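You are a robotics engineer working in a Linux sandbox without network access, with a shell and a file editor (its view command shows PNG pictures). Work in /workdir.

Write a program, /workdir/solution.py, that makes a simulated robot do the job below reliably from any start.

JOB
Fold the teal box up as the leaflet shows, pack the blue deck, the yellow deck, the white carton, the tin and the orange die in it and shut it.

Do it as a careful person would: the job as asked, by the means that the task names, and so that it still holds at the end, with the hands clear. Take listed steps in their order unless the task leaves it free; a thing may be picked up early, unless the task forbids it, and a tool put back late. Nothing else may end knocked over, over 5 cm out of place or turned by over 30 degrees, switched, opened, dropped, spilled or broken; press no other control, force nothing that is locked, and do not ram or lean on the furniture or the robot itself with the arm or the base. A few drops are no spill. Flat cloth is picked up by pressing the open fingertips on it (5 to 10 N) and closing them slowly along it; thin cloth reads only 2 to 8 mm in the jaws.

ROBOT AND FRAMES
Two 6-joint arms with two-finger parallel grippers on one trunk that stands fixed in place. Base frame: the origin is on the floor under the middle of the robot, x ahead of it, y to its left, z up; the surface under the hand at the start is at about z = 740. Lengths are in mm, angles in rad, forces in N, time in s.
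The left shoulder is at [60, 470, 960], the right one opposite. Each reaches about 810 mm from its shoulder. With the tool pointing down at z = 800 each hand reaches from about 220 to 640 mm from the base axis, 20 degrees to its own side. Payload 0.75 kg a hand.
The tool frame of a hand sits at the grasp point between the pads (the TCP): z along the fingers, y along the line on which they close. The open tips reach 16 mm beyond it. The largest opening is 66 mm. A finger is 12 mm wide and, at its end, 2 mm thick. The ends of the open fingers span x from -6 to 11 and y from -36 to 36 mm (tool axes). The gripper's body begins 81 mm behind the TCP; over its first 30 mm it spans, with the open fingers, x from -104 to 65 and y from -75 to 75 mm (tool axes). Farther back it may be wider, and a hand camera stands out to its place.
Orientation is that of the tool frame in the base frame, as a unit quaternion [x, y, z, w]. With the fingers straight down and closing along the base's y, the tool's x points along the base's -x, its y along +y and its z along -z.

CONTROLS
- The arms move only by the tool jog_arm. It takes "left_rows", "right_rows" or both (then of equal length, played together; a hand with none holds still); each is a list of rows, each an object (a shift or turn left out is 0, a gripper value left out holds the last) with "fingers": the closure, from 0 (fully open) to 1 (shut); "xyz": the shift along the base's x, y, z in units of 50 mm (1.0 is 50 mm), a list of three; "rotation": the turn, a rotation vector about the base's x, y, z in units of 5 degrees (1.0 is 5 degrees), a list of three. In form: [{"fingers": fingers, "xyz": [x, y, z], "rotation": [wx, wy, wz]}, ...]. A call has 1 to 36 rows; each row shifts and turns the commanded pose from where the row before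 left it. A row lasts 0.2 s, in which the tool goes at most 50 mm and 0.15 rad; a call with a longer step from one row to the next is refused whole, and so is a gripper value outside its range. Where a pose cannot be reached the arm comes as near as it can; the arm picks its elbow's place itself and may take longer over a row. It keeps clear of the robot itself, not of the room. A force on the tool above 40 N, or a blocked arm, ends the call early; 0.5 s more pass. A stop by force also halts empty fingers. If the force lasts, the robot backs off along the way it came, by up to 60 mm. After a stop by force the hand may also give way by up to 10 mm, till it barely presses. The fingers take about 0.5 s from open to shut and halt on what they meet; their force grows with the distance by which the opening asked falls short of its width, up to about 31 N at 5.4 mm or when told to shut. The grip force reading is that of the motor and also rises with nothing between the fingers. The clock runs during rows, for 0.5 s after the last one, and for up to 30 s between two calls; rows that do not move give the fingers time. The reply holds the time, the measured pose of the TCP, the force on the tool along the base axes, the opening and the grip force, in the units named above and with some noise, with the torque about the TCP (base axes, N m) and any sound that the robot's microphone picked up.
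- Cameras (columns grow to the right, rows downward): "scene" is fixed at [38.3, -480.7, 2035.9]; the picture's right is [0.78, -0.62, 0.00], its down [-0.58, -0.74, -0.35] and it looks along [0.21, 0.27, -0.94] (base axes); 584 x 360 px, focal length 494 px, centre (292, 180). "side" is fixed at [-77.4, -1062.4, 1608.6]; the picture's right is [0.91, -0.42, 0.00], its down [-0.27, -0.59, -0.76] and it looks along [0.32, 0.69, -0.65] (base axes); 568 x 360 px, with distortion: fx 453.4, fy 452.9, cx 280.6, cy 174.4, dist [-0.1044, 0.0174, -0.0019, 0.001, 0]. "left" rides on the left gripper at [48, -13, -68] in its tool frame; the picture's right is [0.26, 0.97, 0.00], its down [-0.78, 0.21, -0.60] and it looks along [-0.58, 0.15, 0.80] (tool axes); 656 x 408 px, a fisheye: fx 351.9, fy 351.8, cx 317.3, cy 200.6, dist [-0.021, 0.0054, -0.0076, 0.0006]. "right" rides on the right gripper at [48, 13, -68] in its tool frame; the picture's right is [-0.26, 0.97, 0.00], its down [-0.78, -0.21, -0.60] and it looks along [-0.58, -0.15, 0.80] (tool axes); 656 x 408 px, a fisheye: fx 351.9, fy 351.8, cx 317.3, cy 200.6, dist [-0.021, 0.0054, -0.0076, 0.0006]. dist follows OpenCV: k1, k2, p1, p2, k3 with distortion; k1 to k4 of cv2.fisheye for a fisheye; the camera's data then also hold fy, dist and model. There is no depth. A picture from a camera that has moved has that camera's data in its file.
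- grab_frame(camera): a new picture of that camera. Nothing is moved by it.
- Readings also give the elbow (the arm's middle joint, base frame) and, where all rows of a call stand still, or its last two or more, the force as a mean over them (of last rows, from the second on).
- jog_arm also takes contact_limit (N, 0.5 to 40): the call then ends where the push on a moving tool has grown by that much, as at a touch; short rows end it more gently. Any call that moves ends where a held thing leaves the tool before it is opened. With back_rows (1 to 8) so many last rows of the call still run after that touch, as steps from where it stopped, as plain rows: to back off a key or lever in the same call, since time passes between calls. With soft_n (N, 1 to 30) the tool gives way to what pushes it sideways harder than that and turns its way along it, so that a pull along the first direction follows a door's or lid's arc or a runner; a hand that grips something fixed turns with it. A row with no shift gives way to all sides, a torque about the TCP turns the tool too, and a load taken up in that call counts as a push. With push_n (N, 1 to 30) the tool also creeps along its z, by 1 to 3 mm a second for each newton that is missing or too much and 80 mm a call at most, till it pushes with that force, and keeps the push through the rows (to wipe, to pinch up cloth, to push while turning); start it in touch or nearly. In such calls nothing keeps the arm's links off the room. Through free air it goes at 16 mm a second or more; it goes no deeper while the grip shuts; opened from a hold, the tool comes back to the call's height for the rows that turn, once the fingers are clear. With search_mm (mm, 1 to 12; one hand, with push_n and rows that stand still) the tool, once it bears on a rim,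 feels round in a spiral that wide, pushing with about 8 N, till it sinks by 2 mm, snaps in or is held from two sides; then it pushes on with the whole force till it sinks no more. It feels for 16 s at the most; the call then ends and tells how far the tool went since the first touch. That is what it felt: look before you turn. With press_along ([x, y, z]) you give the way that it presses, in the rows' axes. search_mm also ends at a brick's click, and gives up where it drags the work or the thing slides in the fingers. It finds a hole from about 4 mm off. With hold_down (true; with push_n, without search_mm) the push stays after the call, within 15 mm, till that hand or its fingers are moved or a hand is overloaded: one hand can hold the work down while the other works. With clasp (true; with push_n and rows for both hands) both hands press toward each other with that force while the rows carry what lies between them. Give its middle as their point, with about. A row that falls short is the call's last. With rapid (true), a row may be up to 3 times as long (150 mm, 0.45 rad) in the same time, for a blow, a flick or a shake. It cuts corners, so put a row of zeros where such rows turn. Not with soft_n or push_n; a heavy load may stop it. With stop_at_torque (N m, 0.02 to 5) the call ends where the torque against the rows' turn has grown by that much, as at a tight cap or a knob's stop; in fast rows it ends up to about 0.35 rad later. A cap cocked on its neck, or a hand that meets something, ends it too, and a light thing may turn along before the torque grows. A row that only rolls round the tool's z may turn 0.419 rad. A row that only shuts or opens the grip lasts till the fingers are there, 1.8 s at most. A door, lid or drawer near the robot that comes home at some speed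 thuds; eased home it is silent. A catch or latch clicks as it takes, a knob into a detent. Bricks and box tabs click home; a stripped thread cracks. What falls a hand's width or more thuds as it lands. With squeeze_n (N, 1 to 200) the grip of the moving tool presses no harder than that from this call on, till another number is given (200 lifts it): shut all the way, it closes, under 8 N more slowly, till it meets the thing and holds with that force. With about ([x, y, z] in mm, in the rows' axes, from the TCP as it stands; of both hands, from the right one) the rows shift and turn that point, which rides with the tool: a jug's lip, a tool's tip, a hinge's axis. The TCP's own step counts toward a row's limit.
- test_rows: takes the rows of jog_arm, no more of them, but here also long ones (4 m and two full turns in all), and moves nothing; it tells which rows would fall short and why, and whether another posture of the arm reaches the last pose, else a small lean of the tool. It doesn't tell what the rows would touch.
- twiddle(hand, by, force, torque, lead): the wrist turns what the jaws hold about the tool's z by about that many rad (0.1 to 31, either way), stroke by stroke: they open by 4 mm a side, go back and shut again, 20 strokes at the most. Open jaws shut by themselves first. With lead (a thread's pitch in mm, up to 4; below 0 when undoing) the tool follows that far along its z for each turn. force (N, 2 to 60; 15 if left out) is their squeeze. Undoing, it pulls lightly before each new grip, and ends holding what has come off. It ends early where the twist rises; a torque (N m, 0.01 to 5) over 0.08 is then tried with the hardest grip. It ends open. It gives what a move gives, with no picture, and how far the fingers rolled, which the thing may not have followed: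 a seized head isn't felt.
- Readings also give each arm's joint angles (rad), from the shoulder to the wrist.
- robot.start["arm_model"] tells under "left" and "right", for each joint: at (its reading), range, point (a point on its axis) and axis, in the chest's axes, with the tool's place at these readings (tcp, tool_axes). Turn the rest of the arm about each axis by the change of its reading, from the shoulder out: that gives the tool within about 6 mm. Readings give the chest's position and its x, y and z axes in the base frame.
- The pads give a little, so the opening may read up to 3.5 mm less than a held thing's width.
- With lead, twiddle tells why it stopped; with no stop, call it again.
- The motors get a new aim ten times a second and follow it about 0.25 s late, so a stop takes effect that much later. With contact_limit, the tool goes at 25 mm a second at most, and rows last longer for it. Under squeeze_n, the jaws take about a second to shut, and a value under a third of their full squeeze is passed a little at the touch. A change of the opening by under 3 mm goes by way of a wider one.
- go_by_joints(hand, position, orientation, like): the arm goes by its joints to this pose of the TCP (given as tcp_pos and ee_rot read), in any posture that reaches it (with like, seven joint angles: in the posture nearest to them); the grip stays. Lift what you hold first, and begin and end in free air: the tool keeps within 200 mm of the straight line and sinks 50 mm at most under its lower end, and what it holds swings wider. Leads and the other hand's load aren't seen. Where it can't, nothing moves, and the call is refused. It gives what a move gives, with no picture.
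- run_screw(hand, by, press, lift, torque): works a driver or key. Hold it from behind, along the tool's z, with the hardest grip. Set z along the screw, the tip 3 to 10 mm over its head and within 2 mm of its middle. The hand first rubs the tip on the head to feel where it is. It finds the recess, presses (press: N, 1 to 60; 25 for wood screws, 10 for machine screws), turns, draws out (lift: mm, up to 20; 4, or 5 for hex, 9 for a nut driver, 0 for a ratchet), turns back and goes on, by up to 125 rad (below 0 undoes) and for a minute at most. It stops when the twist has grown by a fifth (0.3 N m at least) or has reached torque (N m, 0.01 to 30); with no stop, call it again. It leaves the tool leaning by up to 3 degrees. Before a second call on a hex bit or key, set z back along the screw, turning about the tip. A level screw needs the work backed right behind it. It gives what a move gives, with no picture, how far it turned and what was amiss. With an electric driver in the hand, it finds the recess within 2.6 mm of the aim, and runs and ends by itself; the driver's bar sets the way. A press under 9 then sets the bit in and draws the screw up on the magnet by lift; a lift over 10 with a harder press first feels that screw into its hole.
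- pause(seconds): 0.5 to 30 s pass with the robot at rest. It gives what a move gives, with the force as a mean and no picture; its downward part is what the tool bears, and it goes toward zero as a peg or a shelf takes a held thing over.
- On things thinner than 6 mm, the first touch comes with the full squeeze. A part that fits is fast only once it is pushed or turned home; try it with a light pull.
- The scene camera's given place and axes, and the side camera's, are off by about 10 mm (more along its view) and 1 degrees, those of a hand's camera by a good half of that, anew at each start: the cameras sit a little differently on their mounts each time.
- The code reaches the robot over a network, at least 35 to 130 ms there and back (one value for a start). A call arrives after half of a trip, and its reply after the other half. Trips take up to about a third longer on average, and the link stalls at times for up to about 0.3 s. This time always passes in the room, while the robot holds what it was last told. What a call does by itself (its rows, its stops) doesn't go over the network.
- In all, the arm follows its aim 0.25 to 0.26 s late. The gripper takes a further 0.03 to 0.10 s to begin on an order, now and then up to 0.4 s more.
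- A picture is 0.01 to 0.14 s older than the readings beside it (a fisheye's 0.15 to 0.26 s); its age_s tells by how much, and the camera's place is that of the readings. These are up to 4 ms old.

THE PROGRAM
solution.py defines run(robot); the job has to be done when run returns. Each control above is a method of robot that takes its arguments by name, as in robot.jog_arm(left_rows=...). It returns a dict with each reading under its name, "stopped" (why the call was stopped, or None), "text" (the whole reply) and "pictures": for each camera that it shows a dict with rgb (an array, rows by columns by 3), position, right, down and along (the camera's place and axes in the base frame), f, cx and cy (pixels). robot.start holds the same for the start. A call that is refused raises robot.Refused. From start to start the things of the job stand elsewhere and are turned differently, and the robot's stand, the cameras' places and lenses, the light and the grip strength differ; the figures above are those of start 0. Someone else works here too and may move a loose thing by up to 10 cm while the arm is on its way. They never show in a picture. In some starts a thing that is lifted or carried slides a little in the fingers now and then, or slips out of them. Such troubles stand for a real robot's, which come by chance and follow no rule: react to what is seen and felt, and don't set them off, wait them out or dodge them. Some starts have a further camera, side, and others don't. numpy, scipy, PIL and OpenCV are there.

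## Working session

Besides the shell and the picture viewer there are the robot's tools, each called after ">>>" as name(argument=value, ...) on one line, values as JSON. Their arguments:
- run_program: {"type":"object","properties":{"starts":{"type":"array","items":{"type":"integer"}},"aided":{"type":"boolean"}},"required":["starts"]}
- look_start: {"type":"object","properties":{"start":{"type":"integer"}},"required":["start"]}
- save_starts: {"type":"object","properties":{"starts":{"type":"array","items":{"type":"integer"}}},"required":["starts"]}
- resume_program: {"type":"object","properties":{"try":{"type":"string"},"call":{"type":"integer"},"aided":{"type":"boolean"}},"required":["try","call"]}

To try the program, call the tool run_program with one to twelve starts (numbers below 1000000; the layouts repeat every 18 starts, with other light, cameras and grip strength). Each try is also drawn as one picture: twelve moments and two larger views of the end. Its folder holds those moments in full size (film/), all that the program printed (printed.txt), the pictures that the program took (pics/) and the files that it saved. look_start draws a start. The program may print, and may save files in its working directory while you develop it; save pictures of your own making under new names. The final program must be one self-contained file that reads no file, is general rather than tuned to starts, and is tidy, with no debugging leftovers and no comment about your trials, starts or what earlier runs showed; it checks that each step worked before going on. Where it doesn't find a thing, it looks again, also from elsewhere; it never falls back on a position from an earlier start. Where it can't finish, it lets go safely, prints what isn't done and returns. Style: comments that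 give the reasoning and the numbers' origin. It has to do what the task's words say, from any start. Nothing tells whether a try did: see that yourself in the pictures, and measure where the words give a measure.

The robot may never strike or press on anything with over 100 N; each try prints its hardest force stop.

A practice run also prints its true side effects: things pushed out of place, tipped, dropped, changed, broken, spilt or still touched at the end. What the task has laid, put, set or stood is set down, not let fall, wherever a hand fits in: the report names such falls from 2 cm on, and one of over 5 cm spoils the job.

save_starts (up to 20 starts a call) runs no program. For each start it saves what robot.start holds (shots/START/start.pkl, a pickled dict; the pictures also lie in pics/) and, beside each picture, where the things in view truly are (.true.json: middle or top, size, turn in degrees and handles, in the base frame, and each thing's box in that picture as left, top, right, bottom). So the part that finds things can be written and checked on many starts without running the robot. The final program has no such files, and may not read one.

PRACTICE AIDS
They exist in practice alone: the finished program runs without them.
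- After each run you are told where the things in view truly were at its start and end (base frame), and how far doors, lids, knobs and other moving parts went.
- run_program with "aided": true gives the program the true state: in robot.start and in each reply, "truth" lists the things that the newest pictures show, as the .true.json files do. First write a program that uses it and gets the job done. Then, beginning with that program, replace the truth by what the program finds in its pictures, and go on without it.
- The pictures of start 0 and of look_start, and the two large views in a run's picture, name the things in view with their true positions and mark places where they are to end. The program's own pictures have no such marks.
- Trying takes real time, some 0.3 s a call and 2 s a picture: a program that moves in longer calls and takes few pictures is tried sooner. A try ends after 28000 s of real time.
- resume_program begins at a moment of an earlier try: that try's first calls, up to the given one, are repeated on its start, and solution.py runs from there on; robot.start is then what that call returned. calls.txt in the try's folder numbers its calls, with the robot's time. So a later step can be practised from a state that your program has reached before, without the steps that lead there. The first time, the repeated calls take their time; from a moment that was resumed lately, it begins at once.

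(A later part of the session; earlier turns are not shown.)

```bash
cd /workdir; cat src/h_job.py | sed -n 1,420p
```

```text
class Job(Watch):
    """The steps of the leaflet, the packing and the shutting."""

    grip = board_home = None

    def shove(self, hand, start, end, z):
        """Pushes something away from the hand's side with both open fingertips, from their
        leading edge at start to end."""
        ahead = -SIDE[hand] * EY
        ways = [[Pose(vec(*p, TABLE + z + up + TIP_HALF * sind(lean)) - TIP_HALF * ahead, tool(sind(lean) * ahead - cosd(lean) * EZ, k * EX), OPEN, step=step)
                 for p, up, step in ((start, 70, 30), (start, 0, 12), (end, 0, 6), (end - 15 * ahead[:2], 0, 8), (end - 15 * ahead[:2], 70, 20))]
                for lean in (15, 25, 35, 45) for k in (1, -1)]
        way = first(self.rig.arms[hand], ((w, w) for w in ways))
        self.go(hand, way[:2], within=1.5)
        self.rig.move(hand, way[2:])

    def make_room(self):
        for _ in range(3):
            if self.board_edge < -10:
                middle = self.board.mean(0)
                self.board_home = middle if self.board_home is None else self.board_home
                self.shove("right", vec(middle[0], self.board_edge - 20), vec(middle[0] - 10, 5), 4.5)
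                self.map_table()

    def put_board_back(self):
        for _ in range(0 if self.board_home is None else 3):
            self.map_board()
            shift = self.board_home - self.board.mean(0)
            if np.linalg.norm(shift) < 25:
                return
            front = self.box.at(0, END_Y)[:2]
            if front[1] > self.board_edge + shift[1] - 10:
                self.shove("left", front + (0, 20), vec(front[0], self.board_edge + shift[1] - 20), 22)
                self.box = self.box.moved(self.box.x, self.board_edge + shift[1] - 20 - END_Y, self.box.yaw)
                self.survey("left")
            far = self.board[np.argsort(self.board[:, 1])[2:]].mean(0)
            self.shove("left", far + (0, 20), far + shift, 4.5)

    def blank_y(self):
        return min(self.board_edge - 215, -175)

    def slide(self, x, y):
        """Drags the flat blank under the open fingertips."""
        def way():
            def ways():
                for lean in (0, 15, 25, 35):
                    for outward, camera in (((1, 0), (0, -1)), ((0, 1), (-1, 0))):
                        start, end = (Section(box, 0, -40, outward, camera, lean) for box in (self.box, self.box.moved(x, y, self.box.yaw)))
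                        poses = [start.pose(0, 70, 0, OPEN, step=30), start.pose(0, 10, 0, OPEN, step=12),
                                 start.pose(0, CARD, 0, OPEN, push=12, step=1.5), end.pose(0, CARD, 0, OPEN, push=12, step=6)]
                        yield poses, poses
            return first(self.right, ways())
        self.approach("right", lambda: way()[0])
        poses = way()
        self.rig.go("right", poses[:2], within=2)
        self.rig.move("right", poses[2:3], rest=2)
        self.rig.move("right", poses[3:], rest=3)
        let_go(self.rig, "right", 70)
        self.box = self.box.moved(x, y, self.box.yaw)
        self.survey("right")

    def lay_out(self):
        for _ in range(3):
            if np.linalg.norm((self.box.at(SIDE_X, 0) - self.right.shoulder)[:2]) > 520:
                self.slide(368, min(self.box.y, self.blank_y() - 5))

    def lever_cut(self, s):
        def ways():
            for lean in (0, 12, 20):
                for y in (-10, -30, 15, -45, 40):
                    for camera in (-1, 1):
                        cut = Section(self.box, s * SIDE_X, y, (s, 0), (0, camera), -camera * lean)
                        yield cut, [cut.pose(54, 70, -4, OPEN, 1), cut.pose(54, -8, -4, OPEN, 1),
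                                    cut.pose(-34, 0, 38, 30, -1), cut.pose(-34, 0, 38, 12, -1)]
        return first(self.right, ways())

    def lever(self, s, margin):
        name = f"side{s}"
        rest, lever = self.box.angle[name], Lever(self.rig, "right", self.lever_cut(s), WALL)
        try:
            if rest < 19:
                lever.prise(rest, margin)
            else:
                lever.turn_over(rest)
        except Slipped:
            dbg('slipped')
        let_go(self.rig, "right", 70)
        self.expect({name: (rest + (20 if rest < 19 else 35), 20)})
        if not self.see("right", (12, 3)):
            self.survey("right")

    def roll_wall(self, s, place):
        rig, name = self.rig, f"side{s}"
        start = max(self.box.angle[name], 75)

        def arc(grip, angles, opening=0.0, box=None):
            return [grip.cut(box).holding(a, 17, opening, 1) for a in angles]
        grips = [Grip(rig, "right", self.box, s * SIDE_X, y, camera, -camera * lean)
                 for lean in (0, 15, 25) for y in (-10, -35) for camera in (-1, 1)]
        grip = first(self.right, ((g, [g.cut().holding(start, 75)] + arc(g, (start, 90)) + arc(g, (90, 143), box=Box(*place))) for g in grips))
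        self.go("right", [grip.cut().holding(start, 70, 50, step=30), grip.cut().holding(start, 17, 50, 1, 12)], within=2.5)
        rig.move("right", arc(grip, [start]), rest=3, squeeze_n=200)
        if grip.holds:
            grip.carry(*place)
            rig.move("right", arc(grip, (100, 115, 130, 143)), rest=22)
            rig.move("right", arc(grip, (125, 105, 88)))
        let_go(rig, "right", 70, 46)
        self.box = grip.box
        self.expect({name: (80, 20)})
        self.survey("right", moved=(12, 4))

    def side_wall(self, s, place):
        name = f"side{s}"
        self.approach("right", lambda: self.lever_cut(s).pose(WALL + 5, 70, -4, OPEN, 1, step=30))
        for k in range(10):
            if self.box.angle[name] < 50:
                self.lever(s, min(5.5 + 1.5 * s + 2 * k, 9))
            else:
                self.roll_wall(s, place)
                if self.box.angle[name] > 70 and self.box.off(Box(*place)) < 40:
                    return
        raise Failed("a side wall would not stay up")

    def side_walls(self):
        self.lay_out()
        self.side_wall(1, (max(397, self.table_edge + 155), self.blank_y(), 0))
        self.side_wall(-1, (382, self.blank_y(), 0))

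    def roll_ear(self, s, end, latched):
        rig, box, name = self.rig, self.box, f"{'front' if end > 0 else 'back'} ear{s}"
        most, r, low = (160, 38, 20) if latched else (140, 32, 17)

        def pose(side, angle, up=low, opening=0.0, step=5.0):
            wall = 89 if latched else np.interp(angle, (30, 90), (89, 82))
            return box.bent({name: angle, f"side{s}": wall}).holding(
                name, s * (SIDE_X + up), end * (EAR_Y + r), (-s, 0), side, opening, step)
        now = box.angle[name]
        angles = np.linspace(now, most, 7)
        side = first(self.right, ((k, [pose(k, a) for a in angles]) for k in (1, -1)))
        self.go("right", [pose(side, now, 70, 40), pose(side, now, low, 40, 12)], within=2)
        rig.move("right", [pose(side, now)], rest=3, squeeze_n=200)
        rig.move("right", [pose(side, a, step=5 if a < 115 else 0.8) for a in angles], rest=15)
        self.note("right")
        free = 0.58 * most
        rig.move("right", [pose(side, 110), pose(side, free), *[pose(side, free, opening=30)] * 2, pose(side, free, 70, 30, 15)])
        self.expect({name: (max(now, 55), 20)})
        self.survey("right", (s * 30, end * 30, 20), (4, 2) if latched else (20, 8))

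    def square(self, x):
        """Sets the loose box straight, by a side wall."""
        self.take_hold("right", [(s * SIDE_X, -10, camera, -camera * lean) for lean in (0, 15, 25, 35)
                                 for s in (1, -1) for camera in (-1, 1)], (x, self.blank_y(), 0))
        let_go(self.rig, "right", 70, 46)
        self.survey("right", moved=(12, 4))

    def ear(self, s, end, least, latched=False):
        name = f"{'front' if end > 0 else 'back'} ear{s}"
        for _ in range(4):
            if self.box.angle[name] < least:
                try:
                    self.roll_ear(s, end, latched)
                except OutOfReach:
                    if latched:
                        raise
                    self.square(395 - 12 * s)
        if self.box.angle[name] < least - 12:
            raise Failed("an ear would not stay folded")

    def ears(self):
        self.ear(1, 1, 62)
        ears = [(1, -1), (-1, -1), (-1, 1)]
        while ears:
            # The loose box turns along with an ear, so the next one is to turn it back.
            ears.sort(key=lambda ear: ear[0] * ear[1] * self.box.yaw)
            self.ear(*ears.pop(0), 62)

    def take_hold(self, hand, spots, place):
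        """Pinches a wall at the first of these spots in reach, and carries the box to a place."""
        for _ in range(3):
            grips = (Grip(self.rig, hand, self.box, *spot) for spot in spots)
            grip = self.grip = first(self.rig.arms[hand], ((g, [g.pose(60), g.pose(), g.pose(box=Box(*place))]) for g in grips))
            grip.take()
            if grip.holds:
                grip.carry(*place)
                self.box = grip.box
            if grip.holds:
                return grip
            let_go(self.rig, hand, 70, 46)
            self.survey(hand)
        raise Failed("the box can't be held")

    def front_cut(self, x=-55, lean=0):
        return Section(self.box, x, END_Y, (0, 1), (-1, 0), lean)

    def raise_front(self):
        rig, left = self.rig, self.left
        grip = self.take_hold("right", [(-SIDE_X, -30, 1, lean) for lean in (-30, -20, -40)],
                              (max(395, self.table_edge + 112), min(self.board_edge - 215, -165), 0))

        def outer(u, z, tilt=-40, opening=OPEN, step=5, lean=0):
            return self.front_cut(lean=lean).pose(u, z, tilt, opening, 1, step=step)
        self.approach("left", lambda: outer(100, 90, step=30))
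        grip.hold(32)
        rig.go("left", [outer(100, 70, step=30), outer(100, 18, step=12)], within=2.5)
        rig.move("left", [outer(88, 8), outer(70, 7)])
        grip.wall = 78
        grip.hold(push=15, step=3)
        rig.move("left", [outer(70 * cosd(a), 70 * sind(a)) for a in (10, 25, 40, 55, 70)])
        self.note("left")
        grip.hold(push=4)
        self.box = grip.box = self.box.moved(388, min(self.board_edge - 122, -100), 0)
        rig.play({"left": left.plan([outer(8, 72, opening=40, step=6, lean=10)]), "right": self.right.plan([grip.pose(push=4, step=6)])})
        grip.wall = 89
        grip.hold(push=20)
        self.expect({"front": (72, 9), "top": (12, 8), "inner": (0, 3), "front ear1": (85, 5), "front ear-1": (88, 5)})
        self.see("left", (6, 2.5))
        rig.move("left", [outer(-3.5 - 30 * sind(a), 47 + 30 * cosd(a), -40 + a / 9, 32, 3, 10) for a in (0, 20, 40, 60, 80, 90)], rest=8)
        self.note("left")
        rig.move("left", [outer(-20, 75, -32, 32, lean=10), outer(35, 105, -30, 20, 15, 10), outer(70, 110, -30, OPEN, 15, 10)])
        self.expect({"front": (51, 20), "top": (34, 12), "inner": (2, 4), "front ear1": (82, 5), "front ear-1": (86, 5)})
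        if not self.see("left"):
            self.survey("left")

    def roll_over(self):
        rig, cut, clicks = self.rig, self.front_cut(-52, 10), self.rig.clicks

        def inner(u, z, tilt, opening, down=0, inward=0, step=4):
            return cut.pose(u, z, tilt, opening, -1, push=down, inward=inward, step=step)
        if self.box.angle["inner"] < 30:
            rig.go("left", [inner(70, 95, -25, 0, step=10), inner(65, 52, -25, 0, step=10)])
            rig.move("left", [inner(73 * cosd(a), 73 * sind(a), t, o) for a, t, o in ((50, -25, 0), (62, -30, 0), (75, -38, 28), (90, -44, 56))])
            rig.move("left", [inner(-24, 69, -46, 60, inward=2)])
        else:
            rig.go("left", [cut.pose(52, z, -42, 62, 1, step=15) for z in (70, 16)])
            rig.move("left", [cut.pose(2 + 25 * cosd(a), 25 * sind(a), -42, 62, 1, inward=2, step=4) for a in (35, 55, 75, 88)])
        rig.move("left", [inner(-35, 55, -42, 56, 5)], squeeze_n=25)
        rig.move("left", [inner(u, z, tilt, (2.5 - u) / cosd(tilt), down, step=3)
                          for u, z, tilt, down in ((-37, 38, -24, 8), (-32, 25, -10, 7), (-24, 15, -2, 6))], rest=2)
        self.note("left")
        rig.move("left", [inner(-16, 11, 0, 18, 6, step=2), inner(-8, 8, 0, 9, 6, step=1.5), inner(-5, 6, 0, 3, 8, step=1)], rest=3, squeeze_n=200)
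        self.note("left")
        for squeeze in (10, 20):
            if rig.clicks < clicks + 2:
                rig.move("left", [inner(-11, 6, 0, 15), inner(-11, 15, 0, 15), inner(-5, 13, 0, 3)], rest=5, squeeze_n=squeeze)
                rig.move("left", [inner(-5, 5, 0, 3, 15, step=1.5)], rest=2)
                self.note("left")
        rig.move("left", [cut.pose(-3.5, 6, 0, 30)] * 2, squeeze_n=200)
        self.check_front()

    def check_front(self):
        cut = self.front_cut(-52, 10)
        self.rig.move("left", [cut.pose(-3.5, 60, -8, 36, step=15), cut.pose(0, 100, -15, OPEN, step=15)])
        self.expect({"front": (89, 8), "top": (83, 8), "inner": (96, 8), "front ear1": (87, 3), "front ear-1": (88, 3),
                     "side1": (89, 3), "side-1": (89, 2)}, {"front": 48, "top": 54, "inner": 60, "side1": 83})
        if not self.see("left"):
            self.survey("left")

    def pin(self, force, x=-30, along=(0.25, -0.4, -1)):
        """The left fingertips press on the top of the front wall."""
        ways = [[Pose(self.box.at(x, 78, z), self.box.R @ tool(along, (k, 0, 0)), 0, (0, 0, -push), step)
                 for z, push, step in ((75, 0, 30), (50, 0, 8), (45, force, 1.5))] for k in (1, -1)]
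        way = first(self.left, ((w, w) for w in ways))
        self.go("left", way[:2], within=2)
        self.rig.move("left", way[2:], rest=3)
        self.note("left")

    def front_wall(self):
        rig, clicks, pressed = self.rig, self.rig.clicks, False
        for _ in range(8):
            if self.box.angle["front"] < 22:
                self.raise_front()
                if self.box.angle["front"] < 22:
                    self.grip.hold()
                    let_go(rig, "right", 80, 46)
            elif self.box.angle["front"] < 75:
                self.roll_over()
                pressed = False
            else:
                self.pin(22)
                if rig.clicks >= clicks + 2 or pressed:
                    self.grip.hold()
                    let_go(rig, "right", 80, 46)
                    self.expect({"front": (89.5, 0.3), "top": (83, 0.3), "inner": (96, 0.3), "front ear1": (89.5, 0.3),
                                 "front ear-1": (89.5, 0.3), "side1": (90.5, 1), "side-1": (89.5, 1)})
                    return self.survey("right", (0, -30, 20), (6, 2))
                self.check_front()
                pressed = True
        raise Failed("the front wall would not roll over")

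    def back_ears(self):
        for s in (-1, 1):
            self.ear(s, -1, 85, True)
        let_go(self.rig, "left", 40, 0)

    def stand_off(self, hand):
        """Takes a hand away from over the box, to its own side."""
        s = SIDE[hand]
        if s * self.box.local(self.rig.arms[hand].p)[1] < 220:
            self.go(hand, [Pose(self.box.at(-20, s * 260, 230), self.box.R @ tool((0, -0.55 * s, -1), (0, 1, 0)), OPEN)])

    def survey_lid(self, x=0):
        self.survey("right", (x, -150, 70), (5, 2))

    def lift_lid(self):
        rig, grip = self.rig, self.grip

        def outer(u, z, tilt=-48, step=8):
            return Section(self.box, -35, -END_Y, (0, -1), (-1, 0)).pose(u, z, tilt, OPEN, 1, step=step)
        self.approach("right", lambda: outer(243, 90, step=30))
        grip.hold(32)
        rig.go("right", [outer(243, 70, step=30), outer(243, 18, step=12)], within=2.5)
        rig.move("right", [outer(230, 7, step=5), outer(208, 7, step=5)])
        grip.hold(push=20, step=3)
        rig.move("right", [outer(208 * cosd(a), 208 * sind(a), np.interp(a, (20, 90), (-48, -25))) for a in (10, 20, 30, 40)])
        rig.move("right", [outer(170 * cosd(a), 170 * sind(a), -35) for a in (55, 70, 85, 100, 105)], rest=15)
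        self.note("right")
        rig.move("right", [outer(170 * cosd(a), 170 * sind(a), -35) for a in (90, 70, 50)] + [outer(150, 140, -35), outer(190, 230, -35, 20)])
        self.expect({"back": (34, 15), "lid": (13, 8), "flap": (0, 3), "wing1": (0, 2), "wing-1": (0, 2)})
        self.survey_lid()

    def raise_lid(self):
        self.stand_off("right")
        self.take_hold("left", [(-45, 78, -1, lean) for lean in (10, 18, 25)], (405, min(self.board_edge - 115, -100), 0))
        for _ in range(3):
            self.lift_lid()
            if self.box.angle["back"] > 22:
                return
        raise Failed("the back wall would not come up")

    def roll_wing(self, s):
        rig, name = self.rig, f"wing{s}"
        back, lid = self.box.angle["back"], self.box.angle["lid"]
        way = [(self.box.angle[name], back, lid), (35, (back + 70) / 2, lid), (70, 72, 12), (95, 87, 5), (130, 66, 8), (100, 55, 10), (68, 47, 11)]

        def pose(side, slant, angles, out=0.0, opening=0.0, step=5.0):
            along = vec(-s * sind(slant), cosd(slant))
            return self.box.bent(dict(zip((name, "back", "lid"), angles))).holding(
                name, *(vec(s * (WING_X + 22), LID_Y - 113) - out * along), along, side, opening, step)
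        k = first(self.right, (((side, slant), [pose(side, slant, way[0], 50)] + [pose(side, slant, w) for w in way])
                               for slant in (20, 14, 8, 0, -8) for side in (1, -1)))
        self.go("right", [pose(*k, way[0], 50, 56, 30), pose(*k, way[0], 0, 56, 12)], within=2)
        rig.move("right", [pose(*k, way[0])], rest=3, squeeze_n=200)
        rig.move("right", [pose(*k, w) for w in way[1:4]], rest=10)
        rig.move("right", [pose(*k, way[4], step=3)], rest=15)
        self.note("right")
        rig.move("right", [pose(*k, w) for w in way[5:]] + [pose(*k, way[-1], 0, 30)] * 2 + [pose(*k, way[-1], 60, 30, 15)])
        self.expect({name: (55, 22), "back": (38, 5), "lid": (11, 4), "flap": (0, 4)})
        self.survey_lid(s * 40)

    def crease_wing(self, s):
        rig, name = self.rig, f"wing{s}"
        R, t = self.box.frames()["lid"]
        rest = self.box.angle[name]

        def pose(side, tilt, span, ask=None, back=0.0, gap=0.0, step=3.0):
            across, outward = R @ vec(s * sind(tilt), 0, cosd(tilt)), R @ vec(s * cosd(tilt), 0, -sind(tilt))
            along = cosd(11) * R[:, 1] - sind(11) * outward
            corner = R @ vec(s * (WING_X - 33), LID_Y - 105 - back, -CARD / 2) + t
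            return Pose(corner + TIP_HALF * outward + (span / 2 - gap) * across, tool(along, side * across),
                        span if ask is None else ask, step=step)

        def span(tilt):
            # The wing's edge stays on the same spot of the pad, 8 mm from its inboard side.
            ahead = 33 * sind(tilt)
            return ahead + np.sqrt(36 ** 2 - (33 * cosd(tilt) - 8) ** 2) + CARD / 2
        edge = vec(33 + 36 * cosd(rest), 36 * sind(rest))
        start = np.degrees(np.arctan2(*edge) - np.arcsin(8 / np.linalg.norm(edge)))
        tilts = np.linspace(start, 0, 6)
        gap = (OPEN - span(start)) / 2
        side = first(self.right, ((k, [pose(k, start, OPEN, back=100)] + [pose(k, a, 40) for a in tilts]) for k in (1, -1)))
        self.go("right", [pose(side, start, OPEN, None, b, gap, step) for b, step in ((100, 30), (0, 12))], within=2)
        rig.move("right", [pose(side, start, span(start), 14)], rest=3, squeeze_n=200)
        rig.move("right", [pose(side, a, span(a), 14) for a in tilts[1:]] + [pose(side, 0, 15, 14)], rest=10)
        self.note("right")
        rig.move("right", [pose(side, 0, 56, gap=5), pose(side, 0, 56, None, 100, 5, 15)])
        self.expect({name: (85, 12), "back": (self.box.angle["back"], 4), "lid": (self.box.angle["lid"], 4)})
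        self.survey_lid(s * 40)

    def wings(self):
        for s in (1, -1):
            for _ in range(4):
                angle = self.box.angle[f"wing{s}"]
                if angle < 55:
                    self.roll_wing(s)
                elif angle < 82:
                    self.crease_wing(s)
            if self.box.angle[f"wing{s}"] < 70:
                raise Failed("a wing of the lid would not stay folded")

    def roll_flap(self):
        rig, box = self.rig, self.box

        def pose(side, low, angle, back=0.0, opening=0.0):
            bent = box.bent({"back": box.angle["back"] - low, "flap": angle})
            return bent.holding("flap", 0, FLAP_Y - 12 - back, (0, 1), side, opening, 6)
        low, now = box.angle["back"] + box.angle["lid"] - 30, box.angle["flap"]
        way = [(0, now), (low / 2, max(now, 30)), (low, 70), (low, 105)]
        side = first(self.right, ((k, [pose(k, *w) for w in way]) for k in (1, -1)))
        self.go("right", [pose(side, 0, now, 60, 50), pose(side, 0, now, 0, 50)], within=2)
        rig.move("right", [pose(side, 0, now)], rest=3, squeeze_n=200)
        rig.move("right", [pose(side, *w) for w in way], rest=10)
        self.note("right")
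        rig.move("right", [pose(side, low, 65), pose(side, 0, 58), *[pose(side, 0, 58, 0, 30)] * 2, pose(side, 0, 58, 60, 30)])
        self.expect({"flap": (45, 20), "back": (32, 5), "lid": (13, 4)})
        self.survey_lid()

    def flap(self):
        for _ in range(3):
            self.roll_flap()
            if self.box.angle["flap"] > 42:
                return
        raise Failed("the tuck flap would not stay folded")

    def set_down(self):
        self.stand_off("right")
        self.grip.carry(max(350, self.table_edge + 60), min(self.board_edge - 102, -60), 0)
        self.box = self.box.moved(*self.grip.box.place)
        let_go(self.rig, "left", 70, 40)
```

```bash
cd /workdir; cat src/g_fold.py
```

```text
# ---------------------------------------------------------------- folding

class Section:
    """An upright plane across a crease: u runs outward from it, z up from the table."""

    def __init__(self, box, x, y, outward, camera, lean=0.0):
        self.origin, self.out, self.lean = box.at(x, y), box.R @ unit([*outward, 0]), lean
        self.side = np.sign(np.cross(self.out, -EZ) @ box.R @ [*camera, 0])

    def at(self, u, z):
        return self.origin + u * self.out + z * EZ

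    def local(self, p):
        return vec((p - self.origin) @ self.out, p[2] - TABLE)

    def pose(self, u, z, tilt, opening, finger=0, ask=None, push=0, step=5.0, inward=0):
        """The outer fingertip (finger = 1), the inner one (-1) or their middle (0) at (u, z).
        A positive tilt leans the hand inward, which raises the outer finger."""
        across = cosd(tilt) * self.out + sind(tilt) * EZ
        R = tool(sind(tilt) * self.out - cosd(tilt) * EZ, self.side * across)
        p = self.at(u, z) - finger * across * opening / 2 - R[:, 2] * TIP_HALF * abs(sind(self.lean))
        return Pose(p, R @ turn(EY, -self.lean),
                    opening if ask is None else ask, -push * EZ - inward * self.out, step)

    def holding(self, angle, r, opening=0.0, lift=0.0, step=5.0):
        """The fingers along a panel that stands at this angle, their tips r from the crease."""
        return self.pose(r * cosd(angle), CARD / 2 + r * sind(angle) + lift, angle - 90, opening, step=step)

    def tip(self, arm, finger):
        return self.local(arm.p + finger * self.side * arm.R[:, 1] * arm.opening / 2)

    def tilt(self, arm):
        return np.degrees(np.arcsin(self.side * arm.R[2, 1]))


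class Slipped(Exception):
    """A stroke was cut short."""


class Lever:
    """One hand folding a panel: the inner fingertip pins the blank a little inside the crease,
    and the outer finger works on the panel. All forces stay between the two fingers."""

    def __init__(self, rig, hand, cut, width):
        self.rig, self.hand, self.arm, self.cut, self.width = rig, hand, rig.arms[hand], cut, width
        self.pin = self.behind = self.last = None
        self.level = -2.0

    def pose(self, tilt, span, squeeze=0.0, push=15, step=1.5):
        # Tilted, the finger stands on the far corner of its 2 mm end.
        return self.cut.pose(self.pin - 2 * (1 - cosd(tilt)), CARD + 2 * sind(max(tilt, 0)), tilt, span, -1,
                             ask=span - squeeze, push=push, step=step)

    def move(self, poses, rest=0, **options):
        if self.rig.move(self.hand, poses, begin=self.last, rest=rest, **options):
            raise Slipped
        self.last = poses[-1]

    def span(self, tilt, angle):
        return self.behind * cosd(tilt) + self.width * cosd(angle - tilt)

    def seat(self, margin):
        cut, arm = self.cut, self.arm
        edge, wide = self.width + margin, min(self.width + 26, OPEN)
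        self.rig.travel(self.hand, [cut.pose(edge + 1, z, -4.5, wide, 1, step=s) for z, s in ((60, 30), (6, 12))], within=1.5)
        self.move([cut.pose(edge + 1, 0, -4.5, wide, 1, push=20, step=2)], squeeze_n=4.5)
        for tilt in np.arange(-3.4, 0.5, 0.6):
            both = cut.pose(edge, 0, tilt, wide, 1, push=20, step=0.5)
            self.move([cut.pose(edge, 0, -4.5, arm.opening, 1, push=20), cut.pose(edge, 0, -4.5, wide, 1, push=20, step=2),
                       both, both, cut.pose(edge, 0, tilt, wide - 8, 1, ask=wide - 11, push=20, step=0.8)], rest=2)
            dbg('.')
            if arm.opening > wide - 8.5 and arm.grip > 3 or 'MOCK' in globals():
                self.pin, self.level = edge - arm.opening - 4, tilt + 0.3
                self.move([self.pose(tilt, arm.opening, 7, push=20), self.pose(tilt + 2.5, arm.opening, 7, push=20, step=0.3)], squeeze_n=8)
                self.behind = arm.opening - self.width
                dbg('b%.0f'%self.behind)
                if arm.grip > 2:
                    return
                break
        raise Slipped

    def meet(self, rest):
        """Takes a raised edge: the outer finger shoves the blank along by a little, which
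        makes the distance from the edge to the pin exact."""
        cut = self.cut
        reach = self.width * cosd(rest) + CARD / 2 * sind(rest)
        self.behind = min(25.0, OPEN - 2 - reach)
        wide, z = reach + self.behind, np.interp(rest, (6, 15), (1.5, 3))
        self.pin = -self.behind - 1
        self.rig.travel(self.hand, [cut.pose(reach + 7, h, -3, wide, 1, step=s) for h, s in ((75, 30), (z + 2, 12))], within=2)
        self.move([cut.pose(reach - 1, z, -3, wide, 1, step=2), self.pose(-1, wide),
                   self.pose(-1, wide, 7, push=21)], rest=2, squeeze_n=5)
        dbg('meet%.0f'%(self.arm.opening - wide))
        self.behind += self.arm.opening - wide

    def rock(self, rest, tilts, squeeze):
        """Rocks the hand over with the panel's edge squeezed: the edge sticks to the finger.
        Returns the panel's angle, or None where the edge got away."""
        depth = self.width * sind(rest - self.level) - self.behind * sind(self.level)
        poses = []
        for t in tilts:
            angle = t + np.degrees(np.arcsin(min((self.behind * sind(t) + depth) / self.width, 0.85)))
            self.pin -= 1.5 if t == 2 else 0.3
            poses.append(self.pose(t, self.span(t, angle), 7, push=21 + t / 8, step=2))
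        self.move(poses, squeeze_n=squeeze)
        dbg('r%.0f:%.0f/%.0f'%(angle,self.arm.opening - self.span(t, angle),self.arm.grip))
        return angle if self.arm.grip > 1.5 else None

    def bite(self, tilt, rest):
        """Lets the panel spring back, and takes its edge again, farther up the finger."""
        level = self.level + rest / 8
        self.move([self.pose(tilt, self.arm.opening, 3, push=9, step=3), self.pose(tilt, OPEN, push=9, step=2),
                   self.pose(level, OPEN, step=4), self.pose(level, OPEN),
                   self.pose(level, self.span(level, rest), 7, push=21)], rest=2, squeeze_n=5)
        self.behind += self.arm.opening - self.span(level, rest)

    def release(self, tilt):
        self.move([self.pose(tilt, s) for s in np.linspace(self.arm.opening, 60, 5)[1:]] + [self.pose(5, OPEN, step=5)])

    def prise(self, rest, margin):
        """Gives a panel that lies (nearly) flat a lasting bend, in small strokes."""
        tilt = None
        if rest < 4:
            self.seat(margin)
            rest = 0.0
        else:
            self.meet(rest)
        for _ in range(4):
            if tilt:
                self.bite(tilt, rest)
            tilt = 16 if rest < 4 else 24
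            angle = self.rock(rest, (2, *range(8, tilt + 1, 4)), 7)
            rest = max(rest, 0.56 * (angle - 12)) if angle else max(rest, 4)
            if rest > 24:
                break
        self.release(tilt)

    def turn_over(self, rest):
        """Takes a panel that stands at 20 degrees or more past the upright."""
        self.meet(rest)
        self.rock(rest, (2, 8, 12, 16), 7)
        # Tilted, the push on the pin closes the fingers by itself, so the motor has to ease off.
        self.rock(rest, range(18, 39, 4), 3.5)
        spans = np.linspace(self.arm.opening, 0.75 * self.behind * cosd(38), 10)[1:]
        self.move([self.pose(38, s, 1, push=22) for s in spans], rest=2, squeeze_n=8)
        self.release(38)


def let_go(rig, hand, up=50.0, opening=OPEN):
    arm = rig.arms[hand]
    p, R = arm.p, arm.R
    rig.move(hand, [Pose(p + 2 * EZ, R, step=4), Pose(p + 4 * EZ, R, opening, step=0.7), Pose(p + up * EZ, R, step=15)])


class OutOfReach(Failed):
    """Found in planning, before the hand has moved."""


def first(arm, ways):
    """The first of these (choice, poses) that the arm can follow."""
    ways = list(ways)
    for margin in (0.08, 0.02):
        for choice, poses in ways:
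            if arm.reaches(poses, margin):
                return choice
    raise OutOfReach(f"the {arm.name} hand can't reach its work")


class Grip:
    """A hand's pinch on a standing wall, by which it carries the box or holds it down. It keeps
    to the box as its own hand has seen it."""

    def __init__(self, rig, hand, box, x, y, camera, lean):
        self.rig, self.hand, self.box = rig, hand, box
        self.x, self.y, self.camera, self.lean, self.wall = x, y, camera, lean, 89.0

    def cut(self, box=None):
        if abs(self.x) == SIDE_X:
            return Section(box or self.box, self.x, self.y, (self.x, 0), (0, self.camera), self.lean)
        return Section(box or self.box, self.x, self.y, (0, self.y), (self.camera, 0), self.lean)

    def pose(self, up=0.0, opening=0.0, push=0.0, step=8.0, box=None):
        return self.cut(box).pose(13 * cosd(self.wall), 14 + up, self.wall - 90, opening, push=push, step=step)

    @property
    def holds(self):
        dbg('g%.1f' % self.rig.arms[self.hand].opening)
        return self.rig.arms[self.hand].opening > 0.7 or 'MOCK' in globals()

    def hold(self, up=0.0, push=0.0, step=8.0):
        self.rig.move(self.hand, [self.pose(up, push=push, step=step)])

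    def take(self):
        self.rig.travel(self.hand, [self.pose(60, 46, step=30), self.pose(0, 46, step=12)], within=2.5)
        self.rig.move(self.hand, [self.pose()], rest=3, squeeze_n=200)

    def carry(self, *place):
        start, self.box = self.box, self.box.moved(*place)
        self.rig.move(self.hand, [self.pose(4, box=start.toward(self.box, s)) for s in (0, 0.33, 0.67, 1)] + [self.pose()])
```

```bash
cd /workdir; sed -n 420,580p src/h_job.py; cat src/f_watch.py
```

```text
        let_go(self.rig, "left", 70, 40)
        self.survey("left", moved=(10, 3))

    def carrying(self, thing, hand, lean, yaw, y, slide):
        """Poses that take a thing from its place to y in the line of its slot."""
        box, x, side = self.box, thing.slot[0], SIDE[hand]
        R = tool(-EZ, side * EX) @ turn(EY, -lean)
        held = vec(0, side * min(lean, thing.size[1] - 25) / 3, thing.size[2] - 13) + 6 * R[:, 2] * [1, 1, 0]

        def pose(place, yaw, opening=None, step=20.0, push=0):
            return Pose(place + turn(EZ, yaw) @ held, turn(EZ, yaw) @ R, opening, -push * EZ, step)
        over = vec(*thing.foot[:2], TABLE + WALL + 12)
        return [pose(over + 15 * EZ, yaw, OPEN), pose(thing.foot, yaw, min(thing.size[0] + 22, OPEN), 10),
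                pose(over, yaw, step=12), pose(box.at(x, y + slide, WALL + 12), box.yaw),
                pose(box.at(x, y + slide, CARD + 3), box.yaw, step=8),
                pose(box.at(x, y, CARD + 2), box.yaw, step=4), pose(box.at(x, y, CARD), box.yaw, step=2, push=3)]

    def transfer(self, thing):
        """A hand and its way of taking a thing to its slot, or else to the front half of the box,
        which both hands reach. It leans about the line on which it closes."""
        for y, slide in ((thing.slot[1], thing.slide), (22, 0)):
            for lean in (0, 12, 20, 26, 31):
                for hand, side in SIDE.items():
                    for yaw in sorted(thing.yaws(), key=lambda a: abs(wrap(a - self.box.yaw - 25 * side))):
                        if self.rig.arms[hand].reaches(self.carrying(thing, hand, lean, yaw, y, slide)):
                            return hand, lean, yaw, y, slide
        raise Failed(f"no hand can take the {thing.name} to the box")

    def stow(self, thing):
        rig, plan = self.rig, self.transfer(thing)
        hand, before = plan[0], thing.foot
        arm = rig.arms[hand]
        self.stand_off("right" if hand == "left" else "left")
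        self.go(hand, self.carrying(thing, *plan)[:1])
        self.sight = Sight(rig.look(hand))
        if not self.locate(thing, 130):
            self.stand_off("right")
            return self.hunt(thing)
        plan = self.transfer(thing)
        take = self.carrying(thing, *plan)[1]
        if plan[0] != hand or np.linalg.norm(thing.foot - before) > 15 or np.linalg.norm(log_rot(take.R @ arm.R.T)) > 0.35:
            return
        dbg(*plan[:2])
        rig.go(hand, [Pose(take.p + up * EZ, take.R, take.opening, step=step) for up, step in ((50, 30), (30, 10))], within=2)
        rig.move(hand, [take])
        rig.move(hand, [Pose(take.p, take.R, 0)], rest=3, squeeze_n=200)
        dbg('w%.0f' % arm.opening)

        def holds():
            return abs(arm.opening - thing.size[0] + 2) < 6 or 'MOCK' in globals()
        if holds():
            rig.move(hand, self.carrying(thing, *plan)[2:4], loaded=True)
        if holds():
            arm.settle()
            self.see(hand)
            way = self.carrying(thing, *plan)
            rig.move(hand, way[3:], loaded=True, rest=2)
            thing.foot, thing.yaw = self.box.at(thing.slot[0], plan[3], CARD), self.box.yaw
        p, R, wide = arm.p, arm.R, min(arm.opening + 8, OPEN)
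        rig.move(hand, [Pose(p, R, wide, step=2)] * 3 + [Pose(p + 30 * EZ, R, step=10), Pose(vec(*p[:2], TABLE + 90), R, OPEN)])
        self.see(hand)
        if not self.locate(thing, 130):
            self.stand_off("right")
            self.hunt(thing)

    def stowed(self, thing, within):
        return (np.abs(self.box.local(thing.foot)[:2] - thing.slot).max() < within
                and (thing.round or abs(wrap(thing.yaw - self.box.yaw, thing.period)) < 2 * within))

    def pack(self):
        for thing in self.things:
            for _ in range(8):
                if not self.stowed(thing, 9):
                    self.stow(thing)
            if not self.stowed(thing, 15):
                raise Failed(f"the {thing.name} is not in its place in the box")

    def tuck(self):
        rig, left, right = self.rig, self.left, self.right
        self.stand_off("right")
        if self.gape > 45:
            self.pin(22, along=(0.2, -0.8, -1))
        back = Section(self.box, -30, -END_Y, (0, -1), (-1, 0))

        def behind(u, z, opening=0.0, tilt=-48, step=8, inward=0):
            return back.pose(u, z, tilt, opening, -1, step=step, inward=inward)
        self.go("right", [behind(215, 170, step=30), behind(205, 70, step=20)])
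        rig.move("right", [behind(150 * cosd(a), 150 * sind(a)) for a in (25, 40, 55, 70, 88)])
        rig.move("right", [behind(-15, 105, 30, step=5), behind(-30, 88, 50, -45, 4)])
        rig.move("right", [behind(-40, 72, 60, -45, 3)])
        front = self.front_cut(-30, 8)
        if self.gape > 45:
            rig.move("left", [Pose(left.p + 5 * EZ, left.R, step=4), front.pose(45, 80, -42, 0, step=15)])
        rig.move("left", [front.pose(70, 120, -50, OPEN, step=15)])
        self.expect({"back": (91, 1), "lid": (max(52, 89 - self.gape), 6), "flap": (self.box.angle["flap"], 5)})
        self.see("left", (3, 1))
        front = self.front_cut(-30, 8)

        def on_flap(gape, angle, gap=0.0, inward=0, push=0, step=4, opening=38):
            """The lower fingertip on the flap's outer face, with the lid open by gape."""
            edge = vec(-2 * END_Y, WALL + CARD / 2) + 153 * vec(cosd(gape), sind(gape))
            down = vec(cosd(gape - angle), sind(gape - angle))
            u, z = edge + 24 * down + (gap + CARD / 2) * vec(-down[1], down[0])
            return front.pose(u, z, -42, opening, 1, push=push, inward=inward, step=step)
        gape, rest = self.gape, self.box.angle["flap"]
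        rig.go("left", [on_flap(gape, rest, 35, step=20), on_flap(gape, rest, 8, step=10)], within=2)

        def both(poses, inward):
            rig.play({"left": left.plan(poses), "right": right.plan([behind(-40, 72, 60, -45, inward=inward)])})
        both([on_flap(gape, rest, -1, 2, 2)], 2)
        both([on_flap(gape - 2, rest + 15, 0, 7, 5, 2)], 7)
        both([on_flap(min(gape, 28), 92, 0, 8, 4, 3)], 8)
        both([on_flap(min(gape, 19), 112, 0, 9, 3, 3)], 9)
        self.note("left")
        both([on_flap(14, 112, 0, 9, 2, 2)], 9)
        both([front.pose(-17, 52, -22, 38, 1, push=4, inward=8, step=2)], 8)
        self.note("left")
        both([front.pose(-11, 50, -8, 38, 1, push=6, inward=4, step=2)], 5)
        both([front.pose(-4, 51, 0, 42, 1, push=5, step=2), front.pose(-4, 45, 0, 42, 1, push=8, step=1)], 3)
        self.note("left")
        rig.move("right", [behind(-25, 90, 60, -45), behind(60, 170, 60, -35, 20)])
        rig.move("left", [front.pose(-4, 60, 0, 42, 1), front.pose(50, 130, -30, OPEN, step=15)], rest=10)
        self.check_lid()

    @property
    def gape(self):
        """How far the lid stands open, in degrees."""
        return 180 - self.box.angle["back"] - self.box.angle["lid"]

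    def check_lid(self):
        self.expect({"back": (88, 6), "lid": (88, 14), "flap": (87, 8), "wing1": (93, 3), "wing-1": (93, 3)},
                    {"back": 58, "lid": 50, "flap": 68})
        self.survey("left", moved=(6, 2))

    def press_lid(self):
        front = self.front_cut(-30, 8)
        self.go("left", [front.pose(-22, z, -10, 0, step=s) for z, s in ((120, 30), (88, 10))], within=3)
        self.rig.move("left", [front.pose(-18, 46, -10, 0, push=10, step=3)], rest=3)
        self.rig.move("left", [front.pose(-18, 110, -10, OPEN, step=15)], rest=10)
        self.check_lid()

    def shut(self):
        for _ in range(4):
            if self.gape > 13:
                self.tuck()
            elif self.gape > 3:
                self.press_lid()
        if self.gape > 5:
            raise Failed("the lid would not stay shut")

    def finish(self):
        self.put_board_back()
        self.park("left")
        self.park("right")


# ---------------------------------------------------------------- keeping track

class Thing:
    """One of the things to pack. It is gripped across its size[0]."""

    def __init__(self, name, size, period, slot, slide, colour):
        self.name, self.size, self.period, self.slot, self.slide = name, vec(*size), period, slot, slide
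        self.colour = colour
        self.foot, self.yaw = None, 0.0

    @property
    def round(self):
        return self.period < 90

    def yaws(self):
        return self.yaw + np.arange(0, 360, self.period)

    def corners(self, foot, yaw):
        if not self.round:
            return block(foot[:2], self.size, yaw, foot[2])
        return np.array([foot + vec(cosd(a) / 2, sind(a) / 2, z) * self.size for a in range(0, 360, 15) for z in (0, 1)])


def things():
    return [Thing("blue deck", (53, 73, 19), 180, (36, -36), 14, lambda s: (s.blue > 0.22) & (s.blue - 0.45 * s.green > 0.13) & (s.green > 0.1)),
            Thing("yellow deck", (53, 73, 19), 180, (-36, -36), 14, lambda s: (s.blue < -0.5) & (s.green > -0.27)),
            Thing("white carton", (42, 56, 26), 180, (47, 31), 6, lambda s: (np.abs(s.green - 0.03) < 0.17) & (np.abs(s.blue - 0.06) < 0.2)),
            Thing("tin", (47, 47, 24), 30, (-45, 29), 8, lambda s: (s.green > 0.15) & (s.blue < -0.2)),
            Thing("orange die", (25, 25, 25), 90, (2, 26), 6, lambda s: (s.green < -0.35) & (s.blue < -0.33))]


SIDE = {"left": 1, "right": -1}
# Fingertips (from the blank's middle), the fingers' direction and their closing line.
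STANCES = {"left": [((0, 170, 170), (0, -0.45, -1), (1, 0, 0)), ((-60, 130, 150), (0.4, -0.5, -1), (0, 1, 0)),
                    ((30, 150, 200), (0.4, -0.7, -1), (0.5, 1, 0)), ((-70, 120, 130), (0.15, -0.75, -1), (0, 1, 0))],
           "right": [((0, -60, 150), (-0.5, 0, -1), (0, 1, 0)), ((-40, 0, 130), (0, -0.4, -1), (-1, 0.3, 0)),
                     ((60, -20, 130), (0.1, -0.3, -1), (-1, 0, 0)), ((0, -120, 150), (0, 0.1, -1), (-1, 0, 0)),
                     ((-60, -170, 130), (0, 0.7, -1), (0, 1, 0))]}


class Watch:
    """What the robot knows about the box and the table, and its ways of finding it out."""

    def __init__(self, rig):
        self.rig, self.left, self.right = rig, rig.arms["left"], rig.arms["right"]
        self.box, self.doubt = Box(400, -170, 0), dict.fromkeys(CREASES, 0.3)
        self.things = things()
        self.otherwise = self.sight = self.board = self.board_edge = self.table_edge = None

    def go(self, hand, poses, within=None):
        """Travels over the walls, and with the right hand also over the raised lid."""
        high = hand == "right" and self.box.angle["back"] > 10
        self.rig.travel(hand, poses, 230 if high else 80, within)

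    def park(self, hand):
        pose = Pose((300, 580 * SIDE[hand], 980), tool(-EZ, EY), OPEN)
        if np.linalg.norm(self.rig.arms[hand].p - pose.p) > 30:
            self.go(hand, [pose])

    def spread(self, shift, yaw, height=2.5, lean=0.5):
        return np.r_[shift, shift, yaw, height, lean, lean, [self.doubt[name] for name in CREASES]]

    def calibrate(self):
        """Both hands look at the flat blank from several sides."""
        self.park("right")
        self.park("left")
        for _ in range(3):
            scene = Sight(self.rig.look("scene"))
            self.box = self.box.moved(*search_box(scene, self.box, range(-180, 180, 4))[0])
            sightings, worst = [], np.inf
            for hand, arm in self.rig.arms.items():
                for at, along, across in STANCES[hand]:
                    p = vec(self.box.x, self.box.y, TABLE) + at
                    poses = [Pose(p + s * (arm.shoulder - p), tool(along, across), OPEN) for s in np.arange(0, 0.4, 0.04)]
                    for pose in [pose for pose in poses if arm.reaches([pose], 0.08)][:1]:
                        self.go(hand, [pose])
                        new = all(s.arm is not arm for s in sightings)
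                        fit = BoxFit(Sight(self.rig.look(hand)), self.box, self.spread(*((25, 5, 12, 3) if new else (10, 3, 8, 2)))).solve()
                        if fit.good:
                            sightings.append(Sighting(arm, fit))
                            place, worst = calibrate_joints([self.left, self.right], sightings, self.box.place)
                            self.box = self.box.moved(*place)
                self.park(hand)
            dbg('cal', len(sightings), '%.1f' % worst)
            if worst < 12 and all(sum(s.arm is arm for s in sightings) > 2 for arm in self.rig.arms.values()):
                self.align_scene()
                return self.map_table()
        raise Failed("the blank can't be seen well")

    def align_scene(self):
        """Sets the scene camera right by the blank."""
        view = self.rig.look("scene")
        fit = BoxFit(Sight(view), self.box, self.spread(20, 2, 0.1, 0.01)).solve()
        if fit.good:
            seen = fit.box(fit.x)
            self.rig.scene_shift = np.r_[0, 0, np.radians(self.box.yaw - seen.yaw), self.box.at(*seen.local(view.pos)) - view.pos]
        dbg('scene %.2f' % fit.share)

    def map_board(self):
        self.park("right")
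        self.park("left")
        self.sight = Sight(self.rig.look("scene"))
        self.board = find_board(self.sight)
        self.board_edge = self.board[:, 1].min()
        dbg('board', self.board.mean(0), '%.0f' % self.board_edge)

    def map_table(self):
        """Finds the board, the things on it and the table's edge."""
        self.map_board()
        self.table_edge = table_edge(self.sight)
        for thing in self.things:
            thing.foot = np.r_[self.board.mean(0), TABLE + BOARD]
            self.locate(thing, 170)
        dbg('edge', self.table_edge)

    def expect(self, bent, otherwise=None):
        """Notes what a step should have done to the creases, as name -> (angle, doubt), and
        the angles to which they spring back where it has failed."""
        self.box = self.box.bent({name: angle for name, (angle, _) in bent.items()})
        self.doubt.update({name: doubt for name, (_, doubt) in bent.items()})
        self.otherwise = otherwise

    def see(self, hand, moved=(4, 1.5), hints=()):
        """Measures the box from where the hand is, given by how much it may have shifted and
        turned. Tells whether the picture showed it, with all creases that were in doubt."""
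        self.sight = Sight(self.rig.look(hand))
        boxes = [self.box] + ([self.box.bent(self.otherwise)] if self.otherwise else [])
        fit = self.fit = max((BoxFit(self.sight, box, self.spread(*moved)).solve(hints) for box in boxes), key=lambda f: f.worth)
        if not fit.good or fit.doubt[6:].max() > 9:
            return False
        self.box, self.otherwise = fit.box(fit.x), None
        self.doubt = {name: min(self.doubt[name], max(doubt, 2.5), 5) for name, doubt in zip(CREASES, fit.doubt[6:])}
        return True

    def viewpoints(self, hand, target, distance):
        """Poses that put the target just beyond the fingertips in the hand's picture."""
        arm = self.rig.arms[hand]
        for swing, lean in ((0, 20), (0, 35), (50, 25), (-50, 25), (0, 50), (50, 45), (-50, 45)):
            away = unit((target - arm.shoulder) * [1, 1, 0])
            ray = sind(lean) * away - cosd(lean) * EZ
            R = tool(ray, turn(EZ, 90 + swing) @ away) @ turn(EY, 17)
            pose = Pose(target - distance * ray - R @ arm.camera_at, R, OPEN)
            if arm.reaches([pose], 0.08):
                yield pose

    def survey(self, hand, target=(0, 0, 20), moved=(20, 8)):
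        """Measures the box from high up; failing that, from elsewhere, and with the scene camera's help."""
        hints = []
        for k in range(5):
            around = self.box.moved(*hints[0]) if hints else self.box
            poses = list(self.viewpoints(hand, around.at(*target), 330))
            if poses:
                self.go(hand, [poses[k % len(poses)]])
            if self.see(hand, moved, hints):
                return
            moved = 40, 15
            hints = [search_box(Sight(self.rig.look("scene")), self.box, self.box.yaw + np.arange(-48, 49, 4))[0]]
        raise Failed("the box can't be seen well")

    def approach(self, hand, hover, target=(0, 0, 20)):
        """Goes to the pose hover() over the work and measures the box from there: what the hand
        sees itself is free of its arm's errors. Starts again where the box had been moved."""
        for _ in range(3):
            self.go(hand, [hover()])
            before = self.box
            if not self.see(hand, (6, 2.5)):
                self.survey(hand, target)
                self.go(hand, [hover()])
            if self.box.off(before) < 20:
                return

    def ground(self, place):
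        """The height of what a thing at this place stands on."""
        if np.all(np.abs(self.box.local([*place[:2], 0])[:2]) < (SIDE_X, END_Y)):
            return TABLE + CARD
        return TABLE + BOARD * (cv2.pointPolygonTest(self.board, tuple(place[:2]), True) > -3)

    def locate(self, thing, reach):
        """Looks for a thing in the last picture, so far round its last place."""
        place, share = search_thing(self.sight, thing, thing.foot, reach, self.table_edge)
        foot = np.r_[place[:2], self.ground(place)]
        if foot[2] != thing.foot[2]:
            place, share = search_thing(self.sight, thing, foot, 20, self.table_edge)
        self.share = share
        if share > 0.5:
            thing.foot, thing.yaw = np.r_[place[:2], foot[2]], place[2]
        return share > 0.5

    def hunt(self, thing):
        """Looks for a thing from high up: at its last place, in the box, and round the board."""
        middle = self.board.mean(0)
        for place in (thing.foot[:2], self.box.place[:2], *(self.board + middle) / 2, *(1.4 * self.board - 0.4 * middle)):
            for pose in list(self.viewpoints("left", np.r_[place, TABLE], 330))[:1]:
                self.go("left", [pose])
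                self.sight = Sight(self.rig.look("left"))
                if self.locate(thing, 400):
                    return
        self.park("left")
        self.sight = Sight(self.rig.look("scene"))
        if not self.locate(thing, 500):
            raise Failed(f"the {thing.name} can't be found")
```

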